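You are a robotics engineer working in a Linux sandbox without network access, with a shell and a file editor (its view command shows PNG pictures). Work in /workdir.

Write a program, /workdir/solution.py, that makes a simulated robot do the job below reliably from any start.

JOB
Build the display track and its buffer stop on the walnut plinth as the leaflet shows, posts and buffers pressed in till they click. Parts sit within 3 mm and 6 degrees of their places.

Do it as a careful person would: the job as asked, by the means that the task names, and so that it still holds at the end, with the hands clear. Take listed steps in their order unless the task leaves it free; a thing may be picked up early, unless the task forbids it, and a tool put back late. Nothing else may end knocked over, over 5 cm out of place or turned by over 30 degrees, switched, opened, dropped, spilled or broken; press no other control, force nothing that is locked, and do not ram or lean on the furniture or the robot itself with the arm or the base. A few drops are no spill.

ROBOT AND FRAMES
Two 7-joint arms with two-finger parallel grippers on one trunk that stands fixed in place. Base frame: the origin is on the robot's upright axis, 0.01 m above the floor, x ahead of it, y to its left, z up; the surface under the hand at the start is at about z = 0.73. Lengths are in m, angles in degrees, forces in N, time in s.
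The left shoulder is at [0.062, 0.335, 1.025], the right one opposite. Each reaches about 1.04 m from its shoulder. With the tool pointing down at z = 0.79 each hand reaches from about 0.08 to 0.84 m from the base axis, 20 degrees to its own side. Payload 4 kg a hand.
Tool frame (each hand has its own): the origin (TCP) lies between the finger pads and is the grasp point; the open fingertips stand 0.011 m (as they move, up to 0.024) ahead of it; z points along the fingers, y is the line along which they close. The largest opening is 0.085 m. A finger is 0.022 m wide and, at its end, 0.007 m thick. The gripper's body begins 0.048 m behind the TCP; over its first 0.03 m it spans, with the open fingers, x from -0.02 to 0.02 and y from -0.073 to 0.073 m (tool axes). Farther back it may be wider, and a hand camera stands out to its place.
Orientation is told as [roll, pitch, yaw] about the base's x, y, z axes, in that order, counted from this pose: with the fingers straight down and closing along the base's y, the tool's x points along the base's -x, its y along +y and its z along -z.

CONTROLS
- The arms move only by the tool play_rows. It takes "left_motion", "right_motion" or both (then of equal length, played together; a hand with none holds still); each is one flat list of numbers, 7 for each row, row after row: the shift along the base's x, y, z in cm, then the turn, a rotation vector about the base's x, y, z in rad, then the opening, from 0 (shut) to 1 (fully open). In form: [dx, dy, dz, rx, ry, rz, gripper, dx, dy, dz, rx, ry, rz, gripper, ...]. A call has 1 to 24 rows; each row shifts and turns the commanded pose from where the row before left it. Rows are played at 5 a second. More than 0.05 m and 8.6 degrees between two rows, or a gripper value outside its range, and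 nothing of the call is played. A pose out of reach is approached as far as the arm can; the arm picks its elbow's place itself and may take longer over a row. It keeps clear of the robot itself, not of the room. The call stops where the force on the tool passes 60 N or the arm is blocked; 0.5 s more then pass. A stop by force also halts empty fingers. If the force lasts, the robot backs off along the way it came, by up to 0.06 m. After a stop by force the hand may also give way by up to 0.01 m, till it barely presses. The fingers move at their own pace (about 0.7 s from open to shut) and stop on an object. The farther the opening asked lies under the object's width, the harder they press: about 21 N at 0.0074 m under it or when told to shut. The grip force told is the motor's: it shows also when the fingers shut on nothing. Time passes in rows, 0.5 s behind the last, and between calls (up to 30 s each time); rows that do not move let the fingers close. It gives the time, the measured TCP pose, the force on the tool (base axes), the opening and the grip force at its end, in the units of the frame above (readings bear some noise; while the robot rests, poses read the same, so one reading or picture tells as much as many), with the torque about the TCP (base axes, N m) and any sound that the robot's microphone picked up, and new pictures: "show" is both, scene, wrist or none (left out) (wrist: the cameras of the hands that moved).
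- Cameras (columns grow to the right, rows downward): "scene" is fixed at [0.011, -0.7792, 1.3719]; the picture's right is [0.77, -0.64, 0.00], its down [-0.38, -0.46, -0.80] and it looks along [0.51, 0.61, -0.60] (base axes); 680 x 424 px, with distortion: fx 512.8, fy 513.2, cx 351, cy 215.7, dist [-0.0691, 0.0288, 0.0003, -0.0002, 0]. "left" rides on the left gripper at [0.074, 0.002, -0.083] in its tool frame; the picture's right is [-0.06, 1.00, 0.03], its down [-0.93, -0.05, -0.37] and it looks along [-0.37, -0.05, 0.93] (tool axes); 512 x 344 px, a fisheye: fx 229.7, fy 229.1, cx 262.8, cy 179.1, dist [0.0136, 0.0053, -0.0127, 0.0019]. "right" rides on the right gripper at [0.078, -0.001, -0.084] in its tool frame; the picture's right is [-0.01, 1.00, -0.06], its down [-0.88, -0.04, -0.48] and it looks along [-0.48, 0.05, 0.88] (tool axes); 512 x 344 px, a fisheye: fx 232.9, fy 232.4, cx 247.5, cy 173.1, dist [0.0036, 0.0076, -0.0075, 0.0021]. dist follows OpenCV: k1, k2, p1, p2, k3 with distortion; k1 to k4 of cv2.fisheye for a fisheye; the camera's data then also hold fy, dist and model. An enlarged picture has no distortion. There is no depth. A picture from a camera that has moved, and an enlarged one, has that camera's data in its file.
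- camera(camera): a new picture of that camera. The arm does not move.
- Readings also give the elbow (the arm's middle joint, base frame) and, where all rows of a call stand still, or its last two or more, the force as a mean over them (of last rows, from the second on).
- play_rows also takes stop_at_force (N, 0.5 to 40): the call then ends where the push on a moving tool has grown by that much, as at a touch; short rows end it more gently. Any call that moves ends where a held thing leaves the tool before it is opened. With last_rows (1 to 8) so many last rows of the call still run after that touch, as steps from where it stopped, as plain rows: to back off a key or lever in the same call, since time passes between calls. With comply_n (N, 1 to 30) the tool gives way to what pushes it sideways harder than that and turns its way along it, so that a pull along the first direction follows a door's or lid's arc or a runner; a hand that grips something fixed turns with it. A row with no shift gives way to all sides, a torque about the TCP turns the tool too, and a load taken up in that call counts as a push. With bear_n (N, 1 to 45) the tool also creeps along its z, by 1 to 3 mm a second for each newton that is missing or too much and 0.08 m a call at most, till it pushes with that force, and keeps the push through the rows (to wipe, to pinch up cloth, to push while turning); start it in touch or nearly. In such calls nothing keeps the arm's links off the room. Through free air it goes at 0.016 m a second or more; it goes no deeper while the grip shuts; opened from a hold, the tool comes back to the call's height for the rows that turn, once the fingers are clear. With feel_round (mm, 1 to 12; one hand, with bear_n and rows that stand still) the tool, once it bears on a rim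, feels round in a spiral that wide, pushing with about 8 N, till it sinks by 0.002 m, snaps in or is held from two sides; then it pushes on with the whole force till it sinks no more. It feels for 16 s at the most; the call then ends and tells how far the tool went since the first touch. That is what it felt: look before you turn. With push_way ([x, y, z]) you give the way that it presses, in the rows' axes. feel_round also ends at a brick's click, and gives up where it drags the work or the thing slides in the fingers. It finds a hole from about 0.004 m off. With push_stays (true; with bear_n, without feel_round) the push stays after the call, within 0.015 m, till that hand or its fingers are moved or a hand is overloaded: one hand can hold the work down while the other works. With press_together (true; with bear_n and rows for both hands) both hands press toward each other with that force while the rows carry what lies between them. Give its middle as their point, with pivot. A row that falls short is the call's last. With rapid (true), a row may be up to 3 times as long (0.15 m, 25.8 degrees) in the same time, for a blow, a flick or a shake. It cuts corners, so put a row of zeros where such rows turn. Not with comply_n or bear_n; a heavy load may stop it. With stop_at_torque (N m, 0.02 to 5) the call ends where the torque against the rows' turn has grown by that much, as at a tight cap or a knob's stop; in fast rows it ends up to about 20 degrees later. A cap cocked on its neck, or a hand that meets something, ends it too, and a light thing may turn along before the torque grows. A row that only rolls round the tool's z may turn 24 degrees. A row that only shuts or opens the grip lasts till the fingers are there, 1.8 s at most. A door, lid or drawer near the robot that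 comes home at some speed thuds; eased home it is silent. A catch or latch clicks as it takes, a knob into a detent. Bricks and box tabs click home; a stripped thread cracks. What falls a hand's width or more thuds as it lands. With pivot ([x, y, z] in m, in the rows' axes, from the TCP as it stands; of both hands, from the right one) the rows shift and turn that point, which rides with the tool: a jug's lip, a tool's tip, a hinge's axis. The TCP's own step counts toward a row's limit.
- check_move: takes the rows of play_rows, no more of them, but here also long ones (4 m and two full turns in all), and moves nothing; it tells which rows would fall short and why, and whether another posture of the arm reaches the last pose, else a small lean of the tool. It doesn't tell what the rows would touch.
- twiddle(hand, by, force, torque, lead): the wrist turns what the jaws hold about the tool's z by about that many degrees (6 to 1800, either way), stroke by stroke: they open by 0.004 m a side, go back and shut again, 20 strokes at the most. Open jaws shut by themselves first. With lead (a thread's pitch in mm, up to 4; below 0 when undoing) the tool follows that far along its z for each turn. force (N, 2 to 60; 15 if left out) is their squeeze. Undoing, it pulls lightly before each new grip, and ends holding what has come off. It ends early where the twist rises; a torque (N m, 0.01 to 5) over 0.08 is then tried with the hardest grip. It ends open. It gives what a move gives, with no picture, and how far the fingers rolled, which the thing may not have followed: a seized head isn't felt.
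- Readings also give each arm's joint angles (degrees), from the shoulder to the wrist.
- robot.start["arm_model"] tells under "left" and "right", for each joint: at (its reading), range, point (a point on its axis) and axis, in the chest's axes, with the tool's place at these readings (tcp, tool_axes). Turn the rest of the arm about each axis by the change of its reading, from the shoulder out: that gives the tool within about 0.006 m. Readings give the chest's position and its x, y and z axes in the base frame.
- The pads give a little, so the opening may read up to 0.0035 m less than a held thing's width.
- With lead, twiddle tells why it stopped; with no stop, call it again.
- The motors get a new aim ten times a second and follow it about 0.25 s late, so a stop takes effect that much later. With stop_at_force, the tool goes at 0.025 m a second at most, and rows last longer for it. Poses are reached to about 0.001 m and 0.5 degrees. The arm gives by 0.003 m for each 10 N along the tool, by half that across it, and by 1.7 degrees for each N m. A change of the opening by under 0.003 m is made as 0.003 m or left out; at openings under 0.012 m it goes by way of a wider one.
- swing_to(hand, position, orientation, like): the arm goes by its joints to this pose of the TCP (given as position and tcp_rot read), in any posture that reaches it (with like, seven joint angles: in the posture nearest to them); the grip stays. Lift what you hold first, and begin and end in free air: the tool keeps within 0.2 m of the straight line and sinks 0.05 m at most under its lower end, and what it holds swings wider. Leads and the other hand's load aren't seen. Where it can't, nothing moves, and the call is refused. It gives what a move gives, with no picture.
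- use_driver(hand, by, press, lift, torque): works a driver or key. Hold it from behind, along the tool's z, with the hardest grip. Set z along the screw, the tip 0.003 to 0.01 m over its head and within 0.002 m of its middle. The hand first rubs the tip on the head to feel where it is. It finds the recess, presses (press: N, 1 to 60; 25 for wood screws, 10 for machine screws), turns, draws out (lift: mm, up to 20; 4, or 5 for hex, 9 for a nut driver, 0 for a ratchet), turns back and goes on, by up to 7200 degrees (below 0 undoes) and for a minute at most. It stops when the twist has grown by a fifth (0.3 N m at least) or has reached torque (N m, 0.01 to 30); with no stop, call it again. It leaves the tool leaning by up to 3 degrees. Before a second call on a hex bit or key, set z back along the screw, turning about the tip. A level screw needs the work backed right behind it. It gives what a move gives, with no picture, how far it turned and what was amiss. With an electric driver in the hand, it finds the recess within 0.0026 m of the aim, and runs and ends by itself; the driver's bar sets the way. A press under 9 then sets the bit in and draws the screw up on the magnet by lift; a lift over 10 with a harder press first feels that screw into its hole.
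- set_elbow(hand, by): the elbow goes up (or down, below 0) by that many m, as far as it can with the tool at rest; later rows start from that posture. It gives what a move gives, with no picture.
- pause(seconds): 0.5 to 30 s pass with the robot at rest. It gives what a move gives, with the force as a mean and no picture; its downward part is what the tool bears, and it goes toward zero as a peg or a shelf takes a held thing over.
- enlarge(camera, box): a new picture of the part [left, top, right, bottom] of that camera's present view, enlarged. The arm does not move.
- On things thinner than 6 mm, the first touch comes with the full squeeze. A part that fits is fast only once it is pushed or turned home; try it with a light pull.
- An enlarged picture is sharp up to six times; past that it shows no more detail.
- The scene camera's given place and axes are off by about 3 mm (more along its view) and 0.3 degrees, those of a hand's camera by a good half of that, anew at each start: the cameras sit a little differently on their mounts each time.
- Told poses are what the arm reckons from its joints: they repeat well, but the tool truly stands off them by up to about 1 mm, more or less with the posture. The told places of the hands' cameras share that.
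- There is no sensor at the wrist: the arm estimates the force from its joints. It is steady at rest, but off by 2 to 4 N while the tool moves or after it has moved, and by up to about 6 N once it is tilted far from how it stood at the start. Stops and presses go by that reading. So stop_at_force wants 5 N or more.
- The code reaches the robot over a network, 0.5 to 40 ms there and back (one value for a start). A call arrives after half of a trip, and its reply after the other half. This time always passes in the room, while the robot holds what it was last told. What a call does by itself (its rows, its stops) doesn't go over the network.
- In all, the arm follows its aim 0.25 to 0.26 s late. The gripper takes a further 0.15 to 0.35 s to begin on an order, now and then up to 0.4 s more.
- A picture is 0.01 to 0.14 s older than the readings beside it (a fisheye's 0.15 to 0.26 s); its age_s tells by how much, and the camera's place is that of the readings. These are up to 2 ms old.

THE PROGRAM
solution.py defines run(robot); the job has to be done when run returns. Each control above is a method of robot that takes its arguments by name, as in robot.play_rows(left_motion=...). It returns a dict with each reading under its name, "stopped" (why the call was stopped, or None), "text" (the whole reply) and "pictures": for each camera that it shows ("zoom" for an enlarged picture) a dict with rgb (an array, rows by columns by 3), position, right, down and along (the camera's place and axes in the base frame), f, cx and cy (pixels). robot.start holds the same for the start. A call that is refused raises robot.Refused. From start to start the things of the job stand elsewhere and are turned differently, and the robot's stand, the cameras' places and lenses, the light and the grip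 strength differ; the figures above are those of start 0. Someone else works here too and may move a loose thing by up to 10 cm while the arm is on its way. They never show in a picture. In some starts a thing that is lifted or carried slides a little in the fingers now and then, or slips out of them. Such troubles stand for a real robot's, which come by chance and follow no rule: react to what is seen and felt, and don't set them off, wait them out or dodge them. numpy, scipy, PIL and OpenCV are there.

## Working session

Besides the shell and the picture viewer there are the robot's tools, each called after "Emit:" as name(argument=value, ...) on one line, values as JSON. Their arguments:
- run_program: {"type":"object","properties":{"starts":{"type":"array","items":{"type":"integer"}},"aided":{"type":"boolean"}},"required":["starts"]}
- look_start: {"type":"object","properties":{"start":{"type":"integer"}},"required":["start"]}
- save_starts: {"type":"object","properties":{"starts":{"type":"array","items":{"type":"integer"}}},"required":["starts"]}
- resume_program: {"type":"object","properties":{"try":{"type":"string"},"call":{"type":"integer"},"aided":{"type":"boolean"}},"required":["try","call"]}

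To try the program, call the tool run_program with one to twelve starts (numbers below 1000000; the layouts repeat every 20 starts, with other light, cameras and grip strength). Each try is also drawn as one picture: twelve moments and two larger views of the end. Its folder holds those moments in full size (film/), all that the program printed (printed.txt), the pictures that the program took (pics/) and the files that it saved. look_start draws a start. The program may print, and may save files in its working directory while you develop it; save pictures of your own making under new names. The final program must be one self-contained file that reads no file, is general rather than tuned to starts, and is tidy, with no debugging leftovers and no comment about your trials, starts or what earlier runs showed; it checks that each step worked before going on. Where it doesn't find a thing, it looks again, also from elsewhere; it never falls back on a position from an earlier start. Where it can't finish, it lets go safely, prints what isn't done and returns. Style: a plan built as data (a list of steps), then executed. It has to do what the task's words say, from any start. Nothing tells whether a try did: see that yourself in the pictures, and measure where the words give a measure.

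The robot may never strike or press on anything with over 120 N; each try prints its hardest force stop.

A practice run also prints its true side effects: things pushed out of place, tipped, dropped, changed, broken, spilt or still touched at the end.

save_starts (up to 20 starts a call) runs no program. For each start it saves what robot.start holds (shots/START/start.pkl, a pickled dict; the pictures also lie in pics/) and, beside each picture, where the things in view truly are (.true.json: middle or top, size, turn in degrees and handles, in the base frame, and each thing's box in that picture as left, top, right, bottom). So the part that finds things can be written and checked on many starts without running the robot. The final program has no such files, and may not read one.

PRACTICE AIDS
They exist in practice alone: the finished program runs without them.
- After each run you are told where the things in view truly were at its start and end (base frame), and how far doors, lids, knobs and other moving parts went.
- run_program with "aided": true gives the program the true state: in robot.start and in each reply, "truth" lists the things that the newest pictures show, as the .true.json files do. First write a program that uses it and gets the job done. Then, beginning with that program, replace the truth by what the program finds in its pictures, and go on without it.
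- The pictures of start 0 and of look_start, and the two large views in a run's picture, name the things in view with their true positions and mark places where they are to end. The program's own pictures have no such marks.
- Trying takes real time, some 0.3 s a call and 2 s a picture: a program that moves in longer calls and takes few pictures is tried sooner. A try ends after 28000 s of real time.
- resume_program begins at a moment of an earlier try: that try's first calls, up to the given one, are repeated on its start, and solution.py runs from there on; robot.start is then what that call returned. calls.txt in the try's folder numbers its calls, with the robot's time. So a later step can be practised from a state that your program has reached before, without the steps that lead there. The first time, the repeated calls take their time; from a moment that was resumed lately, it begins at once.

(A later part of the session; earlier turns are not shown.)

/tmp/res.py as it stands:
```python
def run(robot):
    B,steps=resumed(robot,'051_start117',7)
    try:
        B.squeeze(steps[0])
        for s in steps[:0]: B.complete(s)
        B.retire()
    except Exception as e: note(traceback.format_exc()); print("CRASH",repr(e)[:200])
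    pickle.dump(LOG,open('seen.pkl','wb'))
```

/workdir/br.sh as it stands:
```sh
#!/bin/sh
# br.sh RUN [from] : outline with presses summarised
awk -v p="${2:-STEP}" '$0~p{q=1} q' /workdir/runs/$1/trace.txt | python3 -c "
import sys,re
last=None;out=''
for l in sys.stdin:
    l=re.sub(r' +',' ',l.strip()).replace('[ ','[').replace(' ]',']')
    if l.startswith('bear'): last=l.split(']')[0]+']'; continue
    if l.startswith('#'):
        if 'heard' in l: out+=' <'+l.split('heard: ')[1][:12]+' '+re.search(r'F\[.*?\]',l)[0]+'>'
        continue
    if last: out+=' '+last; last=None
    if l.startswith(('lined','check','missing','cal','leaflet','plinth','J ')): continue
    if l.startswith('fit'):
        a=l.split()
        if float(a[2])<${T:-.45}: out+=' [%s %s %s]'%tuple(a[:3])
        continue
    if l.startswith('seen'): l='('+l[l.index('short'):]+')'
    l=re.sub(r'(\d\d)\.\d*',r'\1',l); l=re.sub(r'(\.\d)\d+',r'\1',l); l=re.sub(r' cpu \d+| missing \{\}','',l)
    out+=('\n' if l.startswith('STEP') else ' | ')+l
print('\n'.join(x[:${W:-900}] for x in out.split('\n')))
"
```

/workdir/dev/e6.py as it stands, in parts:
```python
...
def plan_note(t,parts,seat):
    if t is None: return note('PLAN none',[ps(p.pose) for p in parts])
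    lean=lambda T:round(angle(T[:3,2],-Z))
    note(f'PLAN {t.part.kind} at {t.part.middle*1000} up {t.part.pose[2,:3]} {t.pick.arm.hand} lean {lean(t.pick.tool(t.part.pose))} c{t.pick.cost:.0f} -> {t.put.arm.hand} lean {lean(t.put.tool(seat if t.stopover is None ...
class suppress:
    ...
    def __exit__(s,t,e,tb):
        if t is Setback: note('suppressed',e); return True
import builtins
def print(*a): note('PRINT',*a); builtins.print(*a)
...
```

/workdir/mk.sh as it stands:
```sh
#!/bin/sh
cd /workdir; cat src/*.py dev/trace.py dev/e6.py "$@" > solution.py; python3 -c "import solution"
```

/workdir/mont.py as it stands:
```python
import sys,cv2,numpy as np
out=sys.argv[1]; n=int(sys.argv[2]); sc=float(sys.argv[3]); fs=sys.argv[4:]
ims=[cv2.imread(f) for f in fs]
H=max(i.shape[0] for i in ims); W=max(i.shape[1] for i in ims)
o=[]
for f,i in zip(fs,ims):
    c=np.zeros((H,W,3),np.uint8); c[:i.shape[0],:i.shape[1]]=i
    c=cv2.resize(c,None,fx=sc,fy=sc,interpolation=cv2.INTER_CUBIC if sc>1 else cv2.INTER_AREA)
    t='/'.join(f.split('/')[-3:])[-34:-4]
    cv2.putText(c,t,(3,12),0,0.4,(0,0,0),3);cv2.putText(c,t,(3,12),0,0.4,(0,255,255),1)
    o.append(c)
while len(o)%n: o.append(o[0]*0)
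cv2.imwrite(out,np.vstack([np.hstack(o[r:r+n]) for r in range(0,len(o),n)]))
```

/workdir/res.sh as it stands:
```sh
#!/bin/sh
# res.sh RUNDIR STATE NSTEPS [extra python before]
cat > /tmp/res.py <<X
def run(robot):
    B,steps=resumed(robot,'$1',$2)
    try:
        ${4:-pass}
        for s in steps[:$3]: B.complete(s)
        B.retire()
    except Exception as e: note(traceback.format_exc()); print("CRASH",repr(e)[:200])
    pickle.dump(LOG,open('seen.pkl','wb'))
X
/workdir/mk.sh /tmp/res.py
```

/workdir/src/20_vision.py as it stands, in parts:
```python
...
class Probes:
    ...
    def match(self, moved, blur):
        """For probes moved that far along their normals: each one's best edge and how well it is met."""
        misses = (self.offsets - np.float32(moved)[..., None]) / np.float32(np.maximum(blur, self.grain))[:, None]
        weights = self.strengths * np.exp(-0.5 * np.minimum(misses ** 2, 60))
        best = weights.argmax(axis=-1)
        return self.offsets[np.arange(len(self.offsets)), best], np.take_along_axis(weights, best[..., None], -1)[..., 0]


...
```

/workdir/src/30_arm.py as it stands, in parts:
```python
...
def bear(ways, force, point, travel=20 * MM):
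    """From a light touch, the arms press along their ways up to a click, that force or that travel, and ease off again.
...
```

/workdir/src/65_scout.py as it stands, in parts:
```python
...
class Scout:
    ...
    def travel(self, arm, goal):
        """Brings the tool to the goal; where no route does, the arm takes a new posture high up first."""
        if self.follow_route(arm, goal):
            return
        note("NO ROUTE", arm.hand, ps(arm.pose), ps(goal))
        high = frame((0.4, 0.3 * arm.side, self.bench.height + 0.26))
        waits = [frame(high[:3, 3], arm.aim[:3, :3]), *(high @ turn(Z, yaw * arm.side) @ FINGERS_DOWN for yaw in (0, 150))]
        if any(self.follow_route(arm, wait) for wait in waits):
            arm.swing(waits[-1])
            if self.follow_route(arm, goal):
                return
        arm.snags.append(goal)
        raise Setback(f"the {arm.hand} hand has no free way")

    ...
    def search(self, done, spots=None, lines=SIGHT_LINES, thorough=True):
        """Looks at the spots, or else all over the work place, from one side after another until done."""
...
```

Emit:
resume_program(try="052_start124", call=565)

```text
start 124: the program ran to its end; ended at 883 s after 47 calls; force stops 0; side effects: none; picture: runs/055_start124/film.png
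truly, at the start (base frame, m): walnut track plinth middle [0.65, -0.141, 0.754], turned -97.0 degrees; oak sleeper middle [0.581, 0.145, 0.752], turned 83.0 degrees; oak sleeper middle [0.586, 0.1, 0.752], turned 90.0 degrees; oak sleeper middle [0.674, 0.223, 0.752], turned 59.0 degrees; oak sleeper middle [0.721, 0.104, 0.752], turned -117.0 degrees; oak sleeper middle [0.802, 0.211, 0.752], turned 124.0 degrees; oak sleeper middle [0.693, 0.346, 0.752], turned -101.0 degrees; black rail middle [0.505, -0.057, 0.759], turned -103.0 degrees; black rail middle [0.543, -0.065, 0.759], turned -103.0 degrees; red stop beam middle [0.424, -0.423, 0.751], turned -89.0 degrees; brass stop lantern middle [0.822, -0.407, 0.763], turned 61.0 degrees; buffer stop post middle [0.532, -0.392, 0.789], turned 66.0 degrees; buffer stop post middle [0.584, -0.415, 0.789], turned 66.0 degrees; black buffer middle [0.768, -0.513, 0.752], turned -127.0 degrees; black buffer middle [0.668, -0.351, 0.752], turned -141.0 degrees; buffer parts holder middle [0.547, -0.429, 0.752], turned -114.0 degrees
truly, at the end (base frame, m): walnut track plinth middle [0.65, -0.144, 0.754], turned -97.0 degrees; oak sleeper middle [0.667, -0.003, 0.767], turned -97.0 degrees; oak sleeper middle [0.662, -0.047, 0.767], turned 83.0 degrees; oak sleeper middle [0.656, -0.092, 0.767], turned 83.0 degrees; oak sleeper middle [0.651, -0.136, 0.767], turned -97.0 degrees; oak sleeper middle [0.641, -0.224, 0.767], turned -97.0 degrees; oak sleeper middle [0.646, -0.18, 0.767], turned -97.0 degrees; black rail middle [0.69, -0.12, 0.779], turned 83.0 degrees; black rail middle [0.618, -0.111, 0.779], turned -97.0 degrees; red stop beam middle [0.635, -0.268, 0.824], turned 173.0 degrees; brass stop lantern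 middle [0.822, -0.407, 0.763], turned 61.0 degrees; buffer stop post middle [0.582, -0.272, 0.793], turned -97.0 degrees; buffer stop post middle [0.686, -0.285, 0.793], turned -97.0 degrees; black buffer middle [0.667, -0.261, 0.824], turned -6.0 degrees; black buffer middle [0.668, -0.351, 0.752], turned -141.0 degrees; buffer parts holder middle [0.547, -0.429, 0.752], turned -114.0 degrees
```

```bash
cd /workdir && cat > be.sh <<'X'
#!/bin/sh
sed 's/  */ /g' /workdir/runs/$1/trace.txt | python3 -c "
import sys,re
L=[l.strip() for l in sys.stdin]
for a,b in zip(L,L[1:]):
    if b.startswith('bear'): print(a.split()[2],re.search(r'F\[.*?\]',a)[0],b[5:].split(']')[0]+']','BLOCKED'*('blocked' in a),'SNAP'*('snap' in a))
" | tail -${2:-6}
X
chmod +x be.sh; ./be.sh 055_start124; ./res.sh 051_start117 7 0 "B.squeeze(steps[0])"
```

```text
r F[ -4.8 -19.8 4.3] [-0.01 -0.45 0.01]  
l F[ 2.8 22.3 -1.1] [ 1.5 -1. 0.5]  
r F[ -5. -24.5 7.2] [-0.53 -0.27 -0.11]  
l F[ 6.5 27.3 0.4] [ 0.33 -1.44 0.08]  
r F[ -8.8 -29.3 8.4] [-0.59 -0.18 -0.22]  
l F[ 5.1 32. 1.2] [-1.68 -4.27 2.45]  SNAP
```

Emit:
resume_program(try="051_start117", call=775)

```text
start 117: the program ran to its end; ended at 1039 s after 52 calls; force stops 0; side effects: none; picture: runs/056_start117/film.png
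truly, at the start (base frame, m): walnut track plinth middle [0.563, 0.113, 0.752], turned -76.0 degrees; oak sleeper middle [0.631, 0.367, 0.75], turned 85.0 degrees; oak sleeper middle [0.402, 0.36, 0.75], turned 99.0 degrees; oak sleeper middle [0.495, -0.133, 0.75], turned -155.0 degrees; oak sleeper middle [0.513, 0.414, 0.75], turned -178.0 degrees; oak sleeper middle [0.51, 0.314, 0.75], turned -82.0 degrees; oak sleeper middle [0.63, 0.538, 0.75], turned -9.0 degrees; black rail middle [0.432, 0.05, 0.756], turned -76.0 degrees; black rail middle [0.466, 0.059, 0.756], turned -76.0 degrees; red stop beam middle [0.41, 0.462, 0.749], turned 86.0 degrees; brass stop lantern middle [0.82, -0.099, 0.76], turned -66.0 degrees; buffer stop post middle [0.671, -0.154, 0.784], turned 84.0 degrees; buffer stop post middle [0.723, -0.16, 0.784], turned 84.0 degrees; black buffer middle [0.47, -0.184, 0.75], turned -88.0 degrees; black buffer middle [0.832, -0.151, 0.75], turned 34.0 degrees; grooved rail holder middle [0.449, 0.055, 0.748], turned -76.0 degrees
truly, at the end (base frame, m): walnut track plinth middle [0.595, 0.118, 0.752], turned -67.0 degrees; oak sleeper middle [0.623, 0.049, 0.764], turned -67.0 degrees; oak sleeper middle [0.544, 0.239, 0.764], turned -67.0 degrees; oak sleeper middle [0.607, 0.087, 0.764], turned -67.0 degrees; oak sleeper middle [0.576, 0.163, 0.764], turned 113.0 degrees; oak sleeper middle [0.56, 0.201, 0.764], turned -67.0 degrees; oak sleeper middle [0.592, 0.125, 0.764], turned 113.0 degrees; black rail middle [0.551, 0.135, 0.774], turned -68.0 degrees; black rail middle [0.613, 0.162, 0.774], turned -67.0 degrees; red stop beam middle [0.627, 0.005, 0.803], turned -160.0 degrees; brass stop lantern middle [0.82, -0.099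, 0.76], turned -66.0 degrees; buffer stop post middle [0.688, 0.022, 0.788], turned -67.0 degrees; buffer stop post middle [0.598, -0.016, 0.788], turned -67.0 degrees; black buffer middle [0.658, -0.005, 0.774], turned 104.0 degrees; black buffer middle [0.83, -0.15, 0.75], turned 79.0 degrees; black pin cap middle [0.351, 0.617, 0.75], turned -134.0 degrees
```

```bash
cd /workdir && ./be.sh 056_start117
```

```text
r F[-0.5 0.3 1.2] [-1.57 6.87 -0.69]  
l F[ 0.2 -0.8 -0.5] [ 2.24 -7.52 -0.5 ]  
r F[ 0.1 -0.7 1.2] [-1.29 7.5 0.51]  
l F[ 0.8 0.1 -1. ] [ 3.04 -9.89 0.4 ]  
r F[ 0.2 -1.6 0. ] [-2.78 8.47 -0.69]  
l F[ 0.4 -0.1 -1.2] [ 2.61 -10.87 0.4 ]  
```

```bash
cd /workdir && ls runs/056_start117/film runs/056_start117/pics | tr '\n' ' '; python3 mont.py /tmp/m.png 2 0.8 runs/056_start117/film/00_*.png runs/056_start117/film/11_*.png
```

```text
runs/056_start117/film: 00_460s.png 01_486s.png 02_543s.png 03_573s.png 04_638s.png 05_672s.png 06_745s.png 07_787s.png 08_878s.png 09_925s.png 10_1031s.png 11_1039s.png  runs/056_start117/pics: 830_zoom.json 830_zoom.png 
```

View /tmp/m.png

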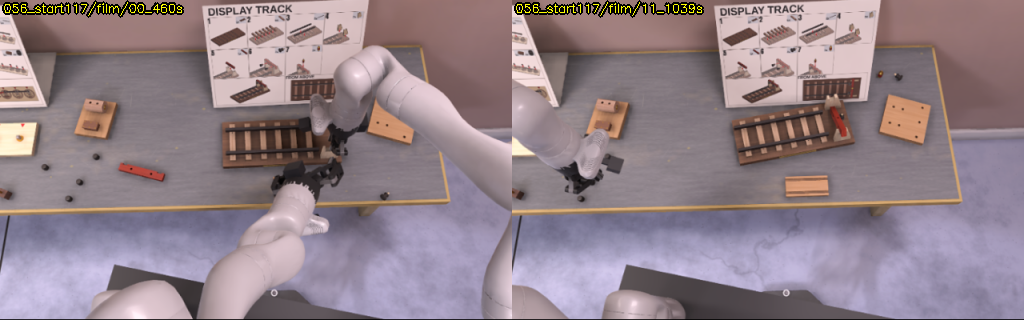

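```bash
cd /workdir && python3 mont.py /tmp/m.png 3 0.6 runs/056_start117/film/0[349]_*.png
```

```text
(no output)
```

View /tmp/m.png

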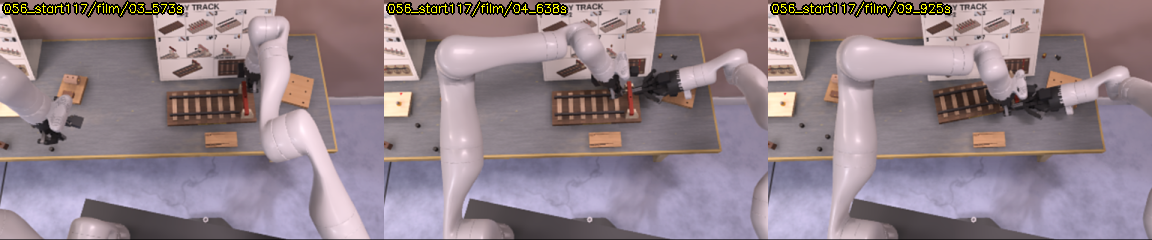

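```bash
cd /workdir && cp -r src src_bak057 && ./mk.sh && df -h . | tail -1
```

```text
/dev/vda        252G  7.0G   75G   9% /
```

Emit:
run_program(starts=[128,129,130,131,132,135])

```text
start 128: the program ran to its end; ended at 767 s after 531 calls; force stops 0; side effects: none; picture: runs/057_start128/film.png
truly, at the start (base frame, m): walnut track plinth middle [0.546, 0.114, 0.751], turned -86.0 degrees; oak sleeper middle [0.389, 0.294, 0.749], turned -52.0 degrees; oak sleeper middle [0.514, 0.459, 0.749], turned -179.0 degrees; oak sleeper middle [0.379, 0.529, 0.749], turned -35.0 degrees; oak sleeper middle [0.416, -0.258, 0.749], turned 38.0 degrees; oak sleeper middle [0.629, 0.463, 0.749], turned -131.0 degrees; oak sleeper middle [0.719, 0.378, 0.749], turned -103.0 degrees; black rail middle [0.367, 0.093, 0.756], turned -83.0 degrees; black rail middle [0.404, 0.098, 0.756], turned -83.0 degrees; red stop beam middle [0.446, 0.368, 0.748], turned -14.0 degrees; brass stop lantern middle [0.557, -0.105, 0.759], turned 161.0 degrees; buffer stop post middle [0.555, -0.18, 0.784], turned 67.0 degrees; buffer stop post middle [0.605, -0.201, 0.784], turned 67.0 degrees; black buffer middle [0.391, -0.135, 0.749], turned 78.0 degrees; black buffer middle [0.649, -0.269, 0.749], turned -143.0 degrees; grooved rail holder middle [0.385, 0.096, 0.747], turned -83.0 degrees
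truly, at the end (base frame, m): walnut track plinth middle [0.546, 0.114, 0.751], turned -85.0 degrees; oak sleeper middle [0.536, 0.248, 0.763], turned 95.0 degrees; oak sleeper middle [0.542, 0.164, 0.763], turned -85.0 degrees; oak sleeper middle [0.546, 0.122, 0.763], turned -85.0 degrees; oak sleeper middle [0.549, 0.08, 0.763], turned -85.0 degrees; oak sleeper middle [0.539, 0.206, 0.763], turned -85.0 degrees; oak sleeper middle [0.553, 0.037, 0.763], turned 95.0 degrees; black rail middle [0.579, 0.144, 0.774], turned -85.0 degrees; black rail middle [0.51, 0.139, 0.774], turned -86.0 degrees; red stop beam middle [0.557, -0.005, 0.817], turned -175.0 degrees; brass stop lantern middle [0.557, -0.005, 0.837], turned 116.0 degrees; buffer stop post middle [0.607, -0.01, 0.788], turned -85.0 degrees; buffer stop post middle [0.507, -0.018, 0.788], turned -85.0 degrees; black buffer middle [0.584, 0.009, 0.817], turned 7.0 degrees; black buffer middle [0.527, 0.005, 0.817], turned 7.0 degrees; black pin cap middle [0.48, 0.595, 0.749], turned -126.0 degrees

start 129: the program ran to its end; ended at 815 s after 631 calls; force stops 1, the hardest at 60 N; side effects: none; picture: runs/057_start129/film.png
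truly, at the start (base frame, m): walnut track plinth middle [0.54, -0.111, 0.749], turned -89.0 degrees; oak sleeper middle [0.463, 0.128, 0.747], turned -77.0 degrees; oak sleeper middle [0.49, 0.373, 0.747], turned 127.0 degrees; oak sleeper middle [0.415, 0.233, 0.747], turned -13.0 degrees; oak sleeper middle [0.415, -0.437, 0.747], turned 22.0 degrees; oak sleeper middle [0.651, 0.189, 0.747], turned -130.0 degrees; oak sleeper middle [0.62, 0.328, 0.747], turned -12.0 degrees; black rail middle [0.383, -0.072, 0.754], turned -84.0 degrees; black rail middle [0.422, -0.068, 0.754], turned -84.0 degrees; red stop beam middle [0.522, 0.203, 0.746], turned -179.0 degrees; brass stop lantern middle [0.413, -0.296, 0.758], turned 115.0 degrees; buffer stop post middle [0.485, -0.365, 0.784], turned 99.0 degrees; buffer stop post middle [0.541, -0.355, 0.784], turned 99.0 degrees; black buffer middle [0.6, -0.498, 0.747], turned -149.0 degrees; black buffer middle [0.374, -0.308, 0.747], turned 86.0 degrees; display track leaflet middle [0.731, -0.089, 0.869], turned -90.0 degrees
truly, at the end (base frame, m): walnut track plinth middle [0.54, -0.112, 0.749], turned -89.0 degrees; oak sleeper middle [0.536, 0.029, 0.762], turned -89.0 degrees; oak sleeper middle [0.541, -0.149, 0.762], turned 92.0 degrees; oak sleeper middle [0.539, -0.06, 0.762], turned 91.0 degrees; oak sleeper middle [0.542, -0.193, 0.762], turned 91.0 degrees; oak sleeper middle [0.54, -0.104, 0.762], turned -88.0 degrees; black rail middle [0.503, -0.083, 0.774], turned -89.0 degrees; black rail middle [0.576, -0.082, 0.774], turned -89.0 degrees; red stop beam middle [0.543, -0.237, 0.819], turned -179.0 degrees; brass stop lantern middle [0.543, -0.237, 0.84], turned 103.0 degrees; buffer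 stop post middle [0.491, -0.249, 0.788], turned -89.0 degrees; buffer stop post middle [0.596, -0.247, 0.788], turned -89.0 degrees; black buffer middle [0.513, -0.226, 0.819], turned 179.0 degrees; black buffer middle [0.573, -0.225, 0.819], turned 2.0 degrees; black pin cap middle [0.365, 0.454, 0.747], turned -149.0 degrees; black pin cap middle [0.45, 0.547, 0.747], turned -130.0 degrees
buffer 2: swing_to was refused: it found no way there; nothing moved

start 130: the program ran to its end; ended at 988 s after 711 calls; force stops 0; side effects: none; picture: runs/057_start130/film.png
truly, at the start (base frame, m): walnut track plinth middle [0.597, 0.127, 0.758], turned 102.0 degrees; oak sleeper middle [0.495, 0.456, 0.756], turned -103.0 degrees; oak sleeper middle [0.535, -0.285, 0.756], turned 176.0 degrees; oak sleeper middle [0.474, 0.4, 0.756], turned -78.0 degrees; oak sleeper middle [0.759, 0.37, 0.756], turned -100.0 degrees; oak sleeper middle [0.603, 0.378, 0.756], turned -79.0 degrees; oak sleeper middle [0.459, 0.341, 0.756], turned -99.0 degrees; black rail middle [0.453, 0.041, 0.763], turned -85.0 degrees; black rail middle [0.49, 0.044, 0.763], turned -85.0 degrees; red stop beam middle [0.636, 0.477, 0.755], turned -46.0 degrees; brass stop lantern middle [0.566, -0.093, 0.766], turned 125.0 degrees; buffer stop post middle [0.638, -0.18, 0.791], turned 83.0 degrees; buffer stop post middle [0.691, -0.187, 0.791], turned 83.0 degrees; black buffer middle [0.592, -0.182, 0.756], turned -118.0 degrees; black buffer middle [0.775, -0.301, 0.756], turned 75.0 degrees; grooved rail holder middle [0.472, 0.043, 0.754], turned -85.0 degrees
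truly, at the end (base frame, m): walnut track plinth middle [0.597, 0.128, 0.758], turned 102.0 degrees; oak sleeper middle [0.582, 0.203, 0.771], turned 102.0 degrees; oak sleeper middle [0.599, 0.12, 0.771], turned 102.0 degrees; oak sleeper middle [0.625, -0.004, 0.771], turned 102.0 degrees; oak sleeper middle [0.59, 0.161, 0.771], turned -78.0 degrees; oak sleeper middle [0.607, 0.079, 0.771], turned -78.0 degrees; oak sleeper middle [0.616, 0.037, 0.771], turned 102.0 degrees; black rail middle [0.637, 0.109, 0.781], turned -78.0 degrees; black rail middle [0.569, 0.095, 0.781], turned -78.0 degrees; red stop beam middle [0.573, 0.243, 0.824], turned 12.0 degrees; brass stop lantern middle [0.573, 0.243, 0.844], turned 75.0 degrees; buffer stop post middle [0.522, 0.243, 0.795], turned 102.0 degrees; buffer stop post middle [0.62, 0.263, 0.795], turned 102.0 degrees; black buffer middle [0.603, 0.239, 0.824], turned 10.0 degrees; black buffer middle [0.547, 0.226, 0.824], turned 10.0 degrees; black pin cap middle [0.426, 0.567, 0.756], turned -119.0 degrees
sleeper 2: the sleeper slipped out of the fingers
buffer 2: the fingers did not get hold of the part

start 131: the program ran to its end; ended at 818 s after 616 calls; force stops 0; side effects: none; picture: runs/057_start131/film.png
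truly, at the start (base frame, m): walnut track plinth middle [0.51, -0.052, 0.751], turned -100.0 degrees; oak sleeper middle [0.472, 0.272, 0.749], turned -97.0 degrees; oak sleeper middle [0.421, 0.357, 0.749], turned 147.0 degrees; oak sleeper middle [0.518, 0.39, 0.749], turned -146.0 degrees; oak sleeper middle [0.589, 0.175, 0.749], turned -134.0 degrees; oak sleeper middle [0.723, 0.185, 0.749], turned 85.0 degrees; oak sleeper middle [0.741, 0.351, 0.749], turned -105.0 degrees; black rail middle [0.313, -0.068, 0.75], turned 76.0 degrees; black rail middle [0.404, -0.016, 0.756], turned -101.0 degrees; red stop beam middle [0.318, -0.381, 0.748], turned 46.0 degrees; brass stop lantern middle [0.424, -0.44, 0.76], turned -155.0 degrees; buffer stop post middle [0.446, -0.294, 0.788], turned 86.0 degrees; buffer stop post middle [0.506, -0.299, 0.788], turned 86.0 degrees; black buffer middle [0.331, -0.223, 0.749], turned 115.0 degrees; black buffer middle [0.393, -0.254, 0.749], turned 54.0 degrees; buffer parts holder middle [0.474, -0.327, 0.749], turned -94.0 degrees
truly, at the end (base frame, m): walnut track plinth middle [0.51, -0.047, 0.751], turned -100.0 degrees; oak sleeper middle [0.519, 0.008, 0.765], turned -100.0 degrees; oak sleeper middle [0.536, 0.101, 0.765], turned -100.0 degrees; oak sleeper middle [0.527, 0.054, 0.765], turned -100.0 degrees; oak sleeper middle [0.503, -0.086, 0.765], turned -100.0 degrees; oak sleeper middle [0.495, -0.133, 0.765], turned 80.0 degrees; oak sleeper middle [0.511, -0.039, 0.765], turned -100.0 degrees; black rail middle [0.553, -0.023, 0.777], turned 80.0 degrees; black rail middle [0.477, -0.011, 0.777], turned -100.0 degrees; red stop beam middle [0.487, -0.178, 0.825], turned 170.0 degrees; brass stop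 lantern middle [0.487, -0.178, 0.847], turned -75.0 degrees; buffer stop post middle [0.541, -0.199, 0.793], turned -100.0 degrees; buffer stop post middle [0.431, -0.18, 0.793], turned -100.0 degrees; black buffer middle [0.457, -0.161, 0.825], turned -7.0 degrees; black buffer middle [0.521, -0.171, 0.825], turned -7.0 degrees; black pin cap middle [0.472, 0.518, 0.748], turned -109.0 degrees

start 132: the program ran to its end; ended at 871 s after 609 calls; force stops 0; side effects: none; picture: runs/057_start132/film.png
truly, at the start (base frame, m): walnut track plinth middle [0.528, -0.056, 0.755], turned -98.0 degrees; oak sleeper middle [0.5, 0.198, 0.753], turned -11.0 degrees; oak sleeper middle [0.522, 0.467, 0.753], turned -1.0 degrees; oak sleeper middle [0.444, 0.353, 0.753], turned -118.0 degrees; oak sleeper middle [0.424, -0.353, 0.753], turned 104.0 degrees; oak sleeper middle [0.443, 0.444, 0.753], turned -153.0 degrees; oak sleeper middle [0.716, 0.396, 0.753], turned -42.0 degrees; black rail middle [0.391, 0.01, 0.76], turned -92.0 degrees; black rail middle [0.427, 0.009, 0.76], turned -92.0 degrees; red stop beam middle [0.744, 0.279, 0.752], turned -37.0 degrees; brass stop lantern middle [0.443, -0.294, 0.763], turned 99.0 degrees; buffer stop post middle [0.556, -0.282, 0.788], turned 85.0 degrees; buffer stop post middle [0.609, -0.286, 0.788], turned 85.0 degrees; black buffer middle [0.713, -0.323, 0.753], turned -63.0 degrees; black buffer middle [0.654, -0.292, 0.753], turned -77.0 degrees; grooved rail holder middle [0.409, 0.01, 0.751], turned -92.0 degrees
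truly, at the end (base frame, m): walnut track plinth middle [0.528, -0.056, 0.755], turned -98.0 degrees; oak sleeper middle [0.546, 0.076, 0.767], turned -98.0 degrees; oak sleeper middle [0.54, 0.035, 0.767], turned -98.0 degrees; oak sleeper middle [0.529, -0.048, 0.767], turned -98.0 degrees; oak sleeper middle [0.535, -0.007, 0.767], turned 83.0 degrees; oak sleeper middle [0.523, -0.09, 0.767], turned -98.0 degrees; oak sleeper middle [0.518, -0.131, 0.767], turned -98.0 degrees; black rail middle [0.565, -0.035, 0.778], turned -98.0 degrees; black rail middle [0.497, -0.026, 0.778], turned -98.0 degrees; red stop beam middle [0.513, -0.172, 0.821], turned 172.0 degrees; brass stop lantern middle [0.513, -0.172, 0.84], turned -161.0 degrees; buffer stop post middle [0.56, -0.189, 0.792], turned -98.0 degrees; buffer stop post middle [0.462, -0.175, 0.792], turned -98.0 degrees; black buffer middle [0.543, -0.165, 0.82], turned 170.0 degrees; black buffer middle [0.486, -0.157, 0.821], turned 172.0 degrees; black pin cap middle [0.427, 0.532, 0.753], turned -107.0 degrees

start 135: the program ran to its end; ended at 820 s after 587 calls; force stops 0; side effects: none; picture: runs/057_start135/film.png
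truly, at the start (base frame, m): walnut track plinth middle [0.624, -0.014, 0.74], turned -82.0 degrees; oak sleeper middle [0.512, 0.261, 0.738], turned -107.0 degrees; oak sleeper middle [0.541, 0.314, 0.738], turned -74.0 degrees; oak sleeper middle [0.752, 0.383, 0.738], turned -177.0 degrees; oak sleeper middle [0.794, 0.214, 0.738], turned -101.0 degrees; oak sleeper middle [0.51, 0.382, 0.738], turned 144.0 degrees; oak sleeper middle [0.544, -0.4, 0.738], turned -88.0 degrees; black rail middle [0.49, -0.052, 0.745], turned -85.0 degrees; black rail middle [0.524, -0.042, 0.745], turned -85.0 degrees; red stop beam middle [0.662, 0.368, 0.737], turned 98.0 degrees; brass stop lantern middle [0.468, -0.239, 0.748], turned -154.0 degrees; buffer stop post middle [0.57, -0.256, 0.772], turned 100.0 degrees; buffer stop post middle [0.621, -0.247, 0.772], turned 100.0 degrees; black buffer middle [0.762, -0.43, 0.738], turned -34.0 degrees; black buffer middle [0.794, -0.258, 0.738], turned -47.0 degrees; buffer parts holder middle [0.6, -0.278, 0.738], turned -80.0 degrees
truly, at the end (base frame, m): walnut track plinth middle [0.625, -0.013, 0.74], turned -83.0 degrees; oak sleeper middle [0.608, 0.117, 0.752], turned -82.0 degrees; oak sleeper middle [0.613, 0.076, 0.752], turned 97.0 degrees; oak sleeper middle [0.619, 0.035, 0.752], turned 97.0 degrees; oak sleeper middle [0.635, -0.087, 0.752], turned -82.0 degrees; oak sleeper middle [0.629, -0.046, 0.752], turned -82.0 degrees; oak sleeper middle [0.624, -0.005, 0.752], turned -83.0 degrees; black rail middle [0.588, 0.009, 0.762], turned -82.0 degrees; black rail middle [0.655, 0.017, 0.762], turned -83.0 degrees; red stop beam middle [0.64, -0.127, 0.804], turned -173.0 degrees; brass stop lantern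 middle [0.64, -0.127, 0.824], turned 44.0 degrees; buffer stop post middle [0.593, -0.143, 0.776], turned -83.0 degrees; buffer stop post middle [0.689, -0.13, 0.776], turned -83.0 degrees; black buffer middle [0.666, -0.113, 0.804], turned -172.0 degrees; black buffer middle [0.611, -0.12, 0.804], turned -176.0 degrees; black pin cap middle [0.493, 0.519, 0.738], turned -124.0 degrees
```

```bash
cd /workdir && cat > sm.sh <<'X'
#!/bin/sh
# sm.sh RUNNO : only the notable events of each start
for d in /workdir/runs/$1_*; do r=$(basename $d); echo "== $r $(grep -c snap $d/trace.txt) snaps $(grep -c thud $d/trace.txt) thuds $(grep -c blocked $d/trace.txt) blocked"
W=9000 T=-1 /workdir/br.sh $r | python3 -c "
import sys,re
for l in sys.stdin:
    p=[x.strip() for x in l.split('|')]
    if not p[0].startswith('STEP'): continue
    name=re.match(r'STEP (.*?) call (\d+) state (\d+)',p[0]); ev=[]
    for x in p[1:]:
        f=re.search(r'<snap.*?F\[(.*?)\]',x)
        if x.startswith(('PRINT','caught','suppressed')): ev.append(re.sub(r'PRINT [^:]*: | bear.*','',x))
        elif x.startswith('NO ROUTE'): ev.append('noroute')
        elif x.startswith('PLAN none'): ev.append('DRAG')
        elif x.startswith('PLAN'): ev.append('M' if 'MEET' in x else 'S' if 'STOP' in x else 'P')
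        elif x.startswith('peg in'): ev.append(x.split()[2])
        elif x.startswith('SQUEEZE'): ev.append('SQ')
        elif x.startswith('FOUND'): ev.append('f')
        elif x.startswith('(short'): a=x.split(); ev.append('(%s %s'%(a[1],a[3]))
        if f: ev.append('*%.0fN'%sum(float(v)**2 for v in f[1].split())**.5)
    if len(ev)>2: print(' ',name[1]+'@%s/%s:'%(name[3],name[2]),' '.join(ev))
"; done
X
chmod +x sm.sh; ./sm.sh 057
```

```text
== 057_start128 4 snaps 0 thuds 0 blocked
  post 1@8/247: P *1N (2.5 1.1)
  post 2@9/271: P *7N (2.6 1.1)
  buffer 1@11/341: P 2.9 *4N (0.3 0.7)
  buffer 2@12/413: S f P 0.8 *9N (0.1 0.7)
== 057_start129 4 snaps 0 thuds 0 blocked
  post 1@8/243: P *26N (2.4 1.9)
  post 2@9/279: P P P *2N (2.1 1.2)
  buffer 1@11/362: S f P 1.2 4.5 *17N (0.4 0.7)
  buffer 2@13/474: S noroute swing_to was refused: it found no way there; nothing moved
  buffer 2@14/511: f P 1.0 4.0 *21N (0.1 0.8)
== 057_start130 4 snaps 0 thuds 0 blocked
  sleeper 2@2/202: f P (0.0 0.3)
  post 1@10/373: P *11N (0.6 1.0)
  post 2@11/406: P suppressed no hand can look there <snap F[-1.4 -1.5 7.3]> *8N (1.6 1.8)
  beam@12/441: M (0.7 1.2) (-0.0 0.7)
  buffer 1@13/492: S f P 2.5 *4N (-0.0 0.7)
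  buffer 2@16/599: f DRAG f P 1.9 *4N (0.2 0.3)
== 057_start131 4 snaps 0 thuds 0 blocked
  post 1@8/242: P *15N (1.3 1.7)
  post 2@9/277: P noroute *14N (2.5 2.1)
  beam@10/326: M (1.0 1.5) (0.5 0.6)
  buffer 1@11/379: P 1.4 5.2 *14N (1.4 1.5) (1.0 1.0) (0.1 0.5)
  buffer 2@12/498: P 1.3 4.4 *21N (0.0 1.2)
== 057_start132 4 snaps 0 thuds 0 blocked
  post 1@8/261: P *13N (1.0 0.7)
  post 2@9/295: P *1N (0.9 0.8)
  beam@10/322: M (2.1 1.9) (0.0 0.3)
  buffer 1@11/372: S f P -0.2 -0.0 1.1 *5N (0.7 1.0) (0.7 0.7)
  buffer 2@13/480: DRAG f S f P 1.8 *10N (0.0 1.0)
== 057_start135 4 snaps 0 thuds 0 blocked
  post 1@8/252: P *9N (0.5 1.1)
  post 2@9/284: P *10N (1.4 1.8)
  beam@10/319: M (2.8 1.8) (0.7 0.6)
  buffer 1@11/368: S f P 1.4 *12N (0.1 0.9)
  buffer 2@13/467: S f P 1.7 *14N (0.3 0.3)
```

```bash
cd /workdir && ls && ls runs* 2>/dev/null | tail -20; ./sm.sh 057 | head -80
```

```text
be.sh
br.sh
dev
lay.py
mk.sh
mont.py
pics
res.sh
runs
shots
sm.sh
solution.py
src
src_bak016
src_bak020
src_bak024
src_bak040
src_bak051
src_bak057
start0
tr.sh
trace.txt
tv.sh
xs.sh
048_start115
049_start116
050_start116
051_start117
052_start121
052_start122
052_start124
052_start125
052_start126
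052_start127
053_start126
054_start127
055_start124
056_start117
057_start128
057_start129
057_start130
057_start131
057_start132
057_start135
== 057_start128 4 snaps 0 thuds 0 blocked
  post 1@8/247: P *1N (2.5 1.1)
  post 2@9/271: P *7N (2.6 1.1)
  buffer 1@11/341: P 2.9 *4N (0.3 0.7)
  buffer 2@12/413: S f P 0.8 *9N (0.1 0.7)
== 057_start129 4 snaps 0 thuds 0 blocked
  post 1@8/243: P *26N (2.4 1.9)
  post 2@9/279: P P P *2N (2.1 1.2)
  buffer 1@11/362: S f P 1.2 4.5 *17N (0.4 0.7)
  buffer 2@13/474: S noroute swing_to was refused: it found no way there; nothing moved
  buffer 2@14/511: f P 1.0 4.0 *21N (0.1 0.8)
== 057_start130 4 snaps 0 thuds 0 blocked
  sleeper 2@2/202: f P (0.0 0.3)
  post 1@10/373: P *11N (0.6 1.0)
  post 2@11/406: P suppressed no hand can look there <snap F[-1.4 -1.5 7.3]> *8N (1.6 1.8)
  beam@12/441: M (0.7 1.2) (-0.0 0.7)
  buffer 1@13/492: S f P 2.5 *4N (-0.0 0.7)
  buffer 2@16/599: f DRAG f P 1.9 *4N (0.2 0.3)
== 057_start131 4 snaps 0 thuds 0 blocked
  post 1@8/242: P *15N (1.3 1.7)
  post 2@9/277: P noroute *14N (2.5 2.1)
  beam@10/326: M (1.0 1.5) (0.5 0.6)
  buffer 1@11/379: P 1.4 5.2 *14N (1.4 1.5) (1.0 1.0) (0.1 0.5)
  buffer 2@12/498: P 1.3 4.4 *21N (0.0 1.2)
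== 057_start132 4 snaps 0 thuds 0 blocked
  post 1@8/261: P *13N (1.0 0.7)
  post 2@9/295: P *1N (0.9 0.8)
  beam@10/322: M (2.1 1.9) (0.0 0.3)
  buffer 1@11/372: S f P -0.2 -0.0 1.1 *5N (0.7 1.0) (0.7 0.7)
  buffer 2@13/480: DRAG f S f P 1.8 *10N (0.0 1.0)
== 057_start135 4 snaps 0 thuds 0 blocked
  post 1@8/252: P *9N (0.5 1.1)
  post 2@9/284: P *10N (1.4 1.8)
  beam@10/319: M (2.8 1.8) (0.7 0.6)
  buffer 1@11/368: S f P 1.4 *12N (0.1 0.9)
  buffer 2@13/467: S f P 1.7 *14N (0.3 0.3)
```

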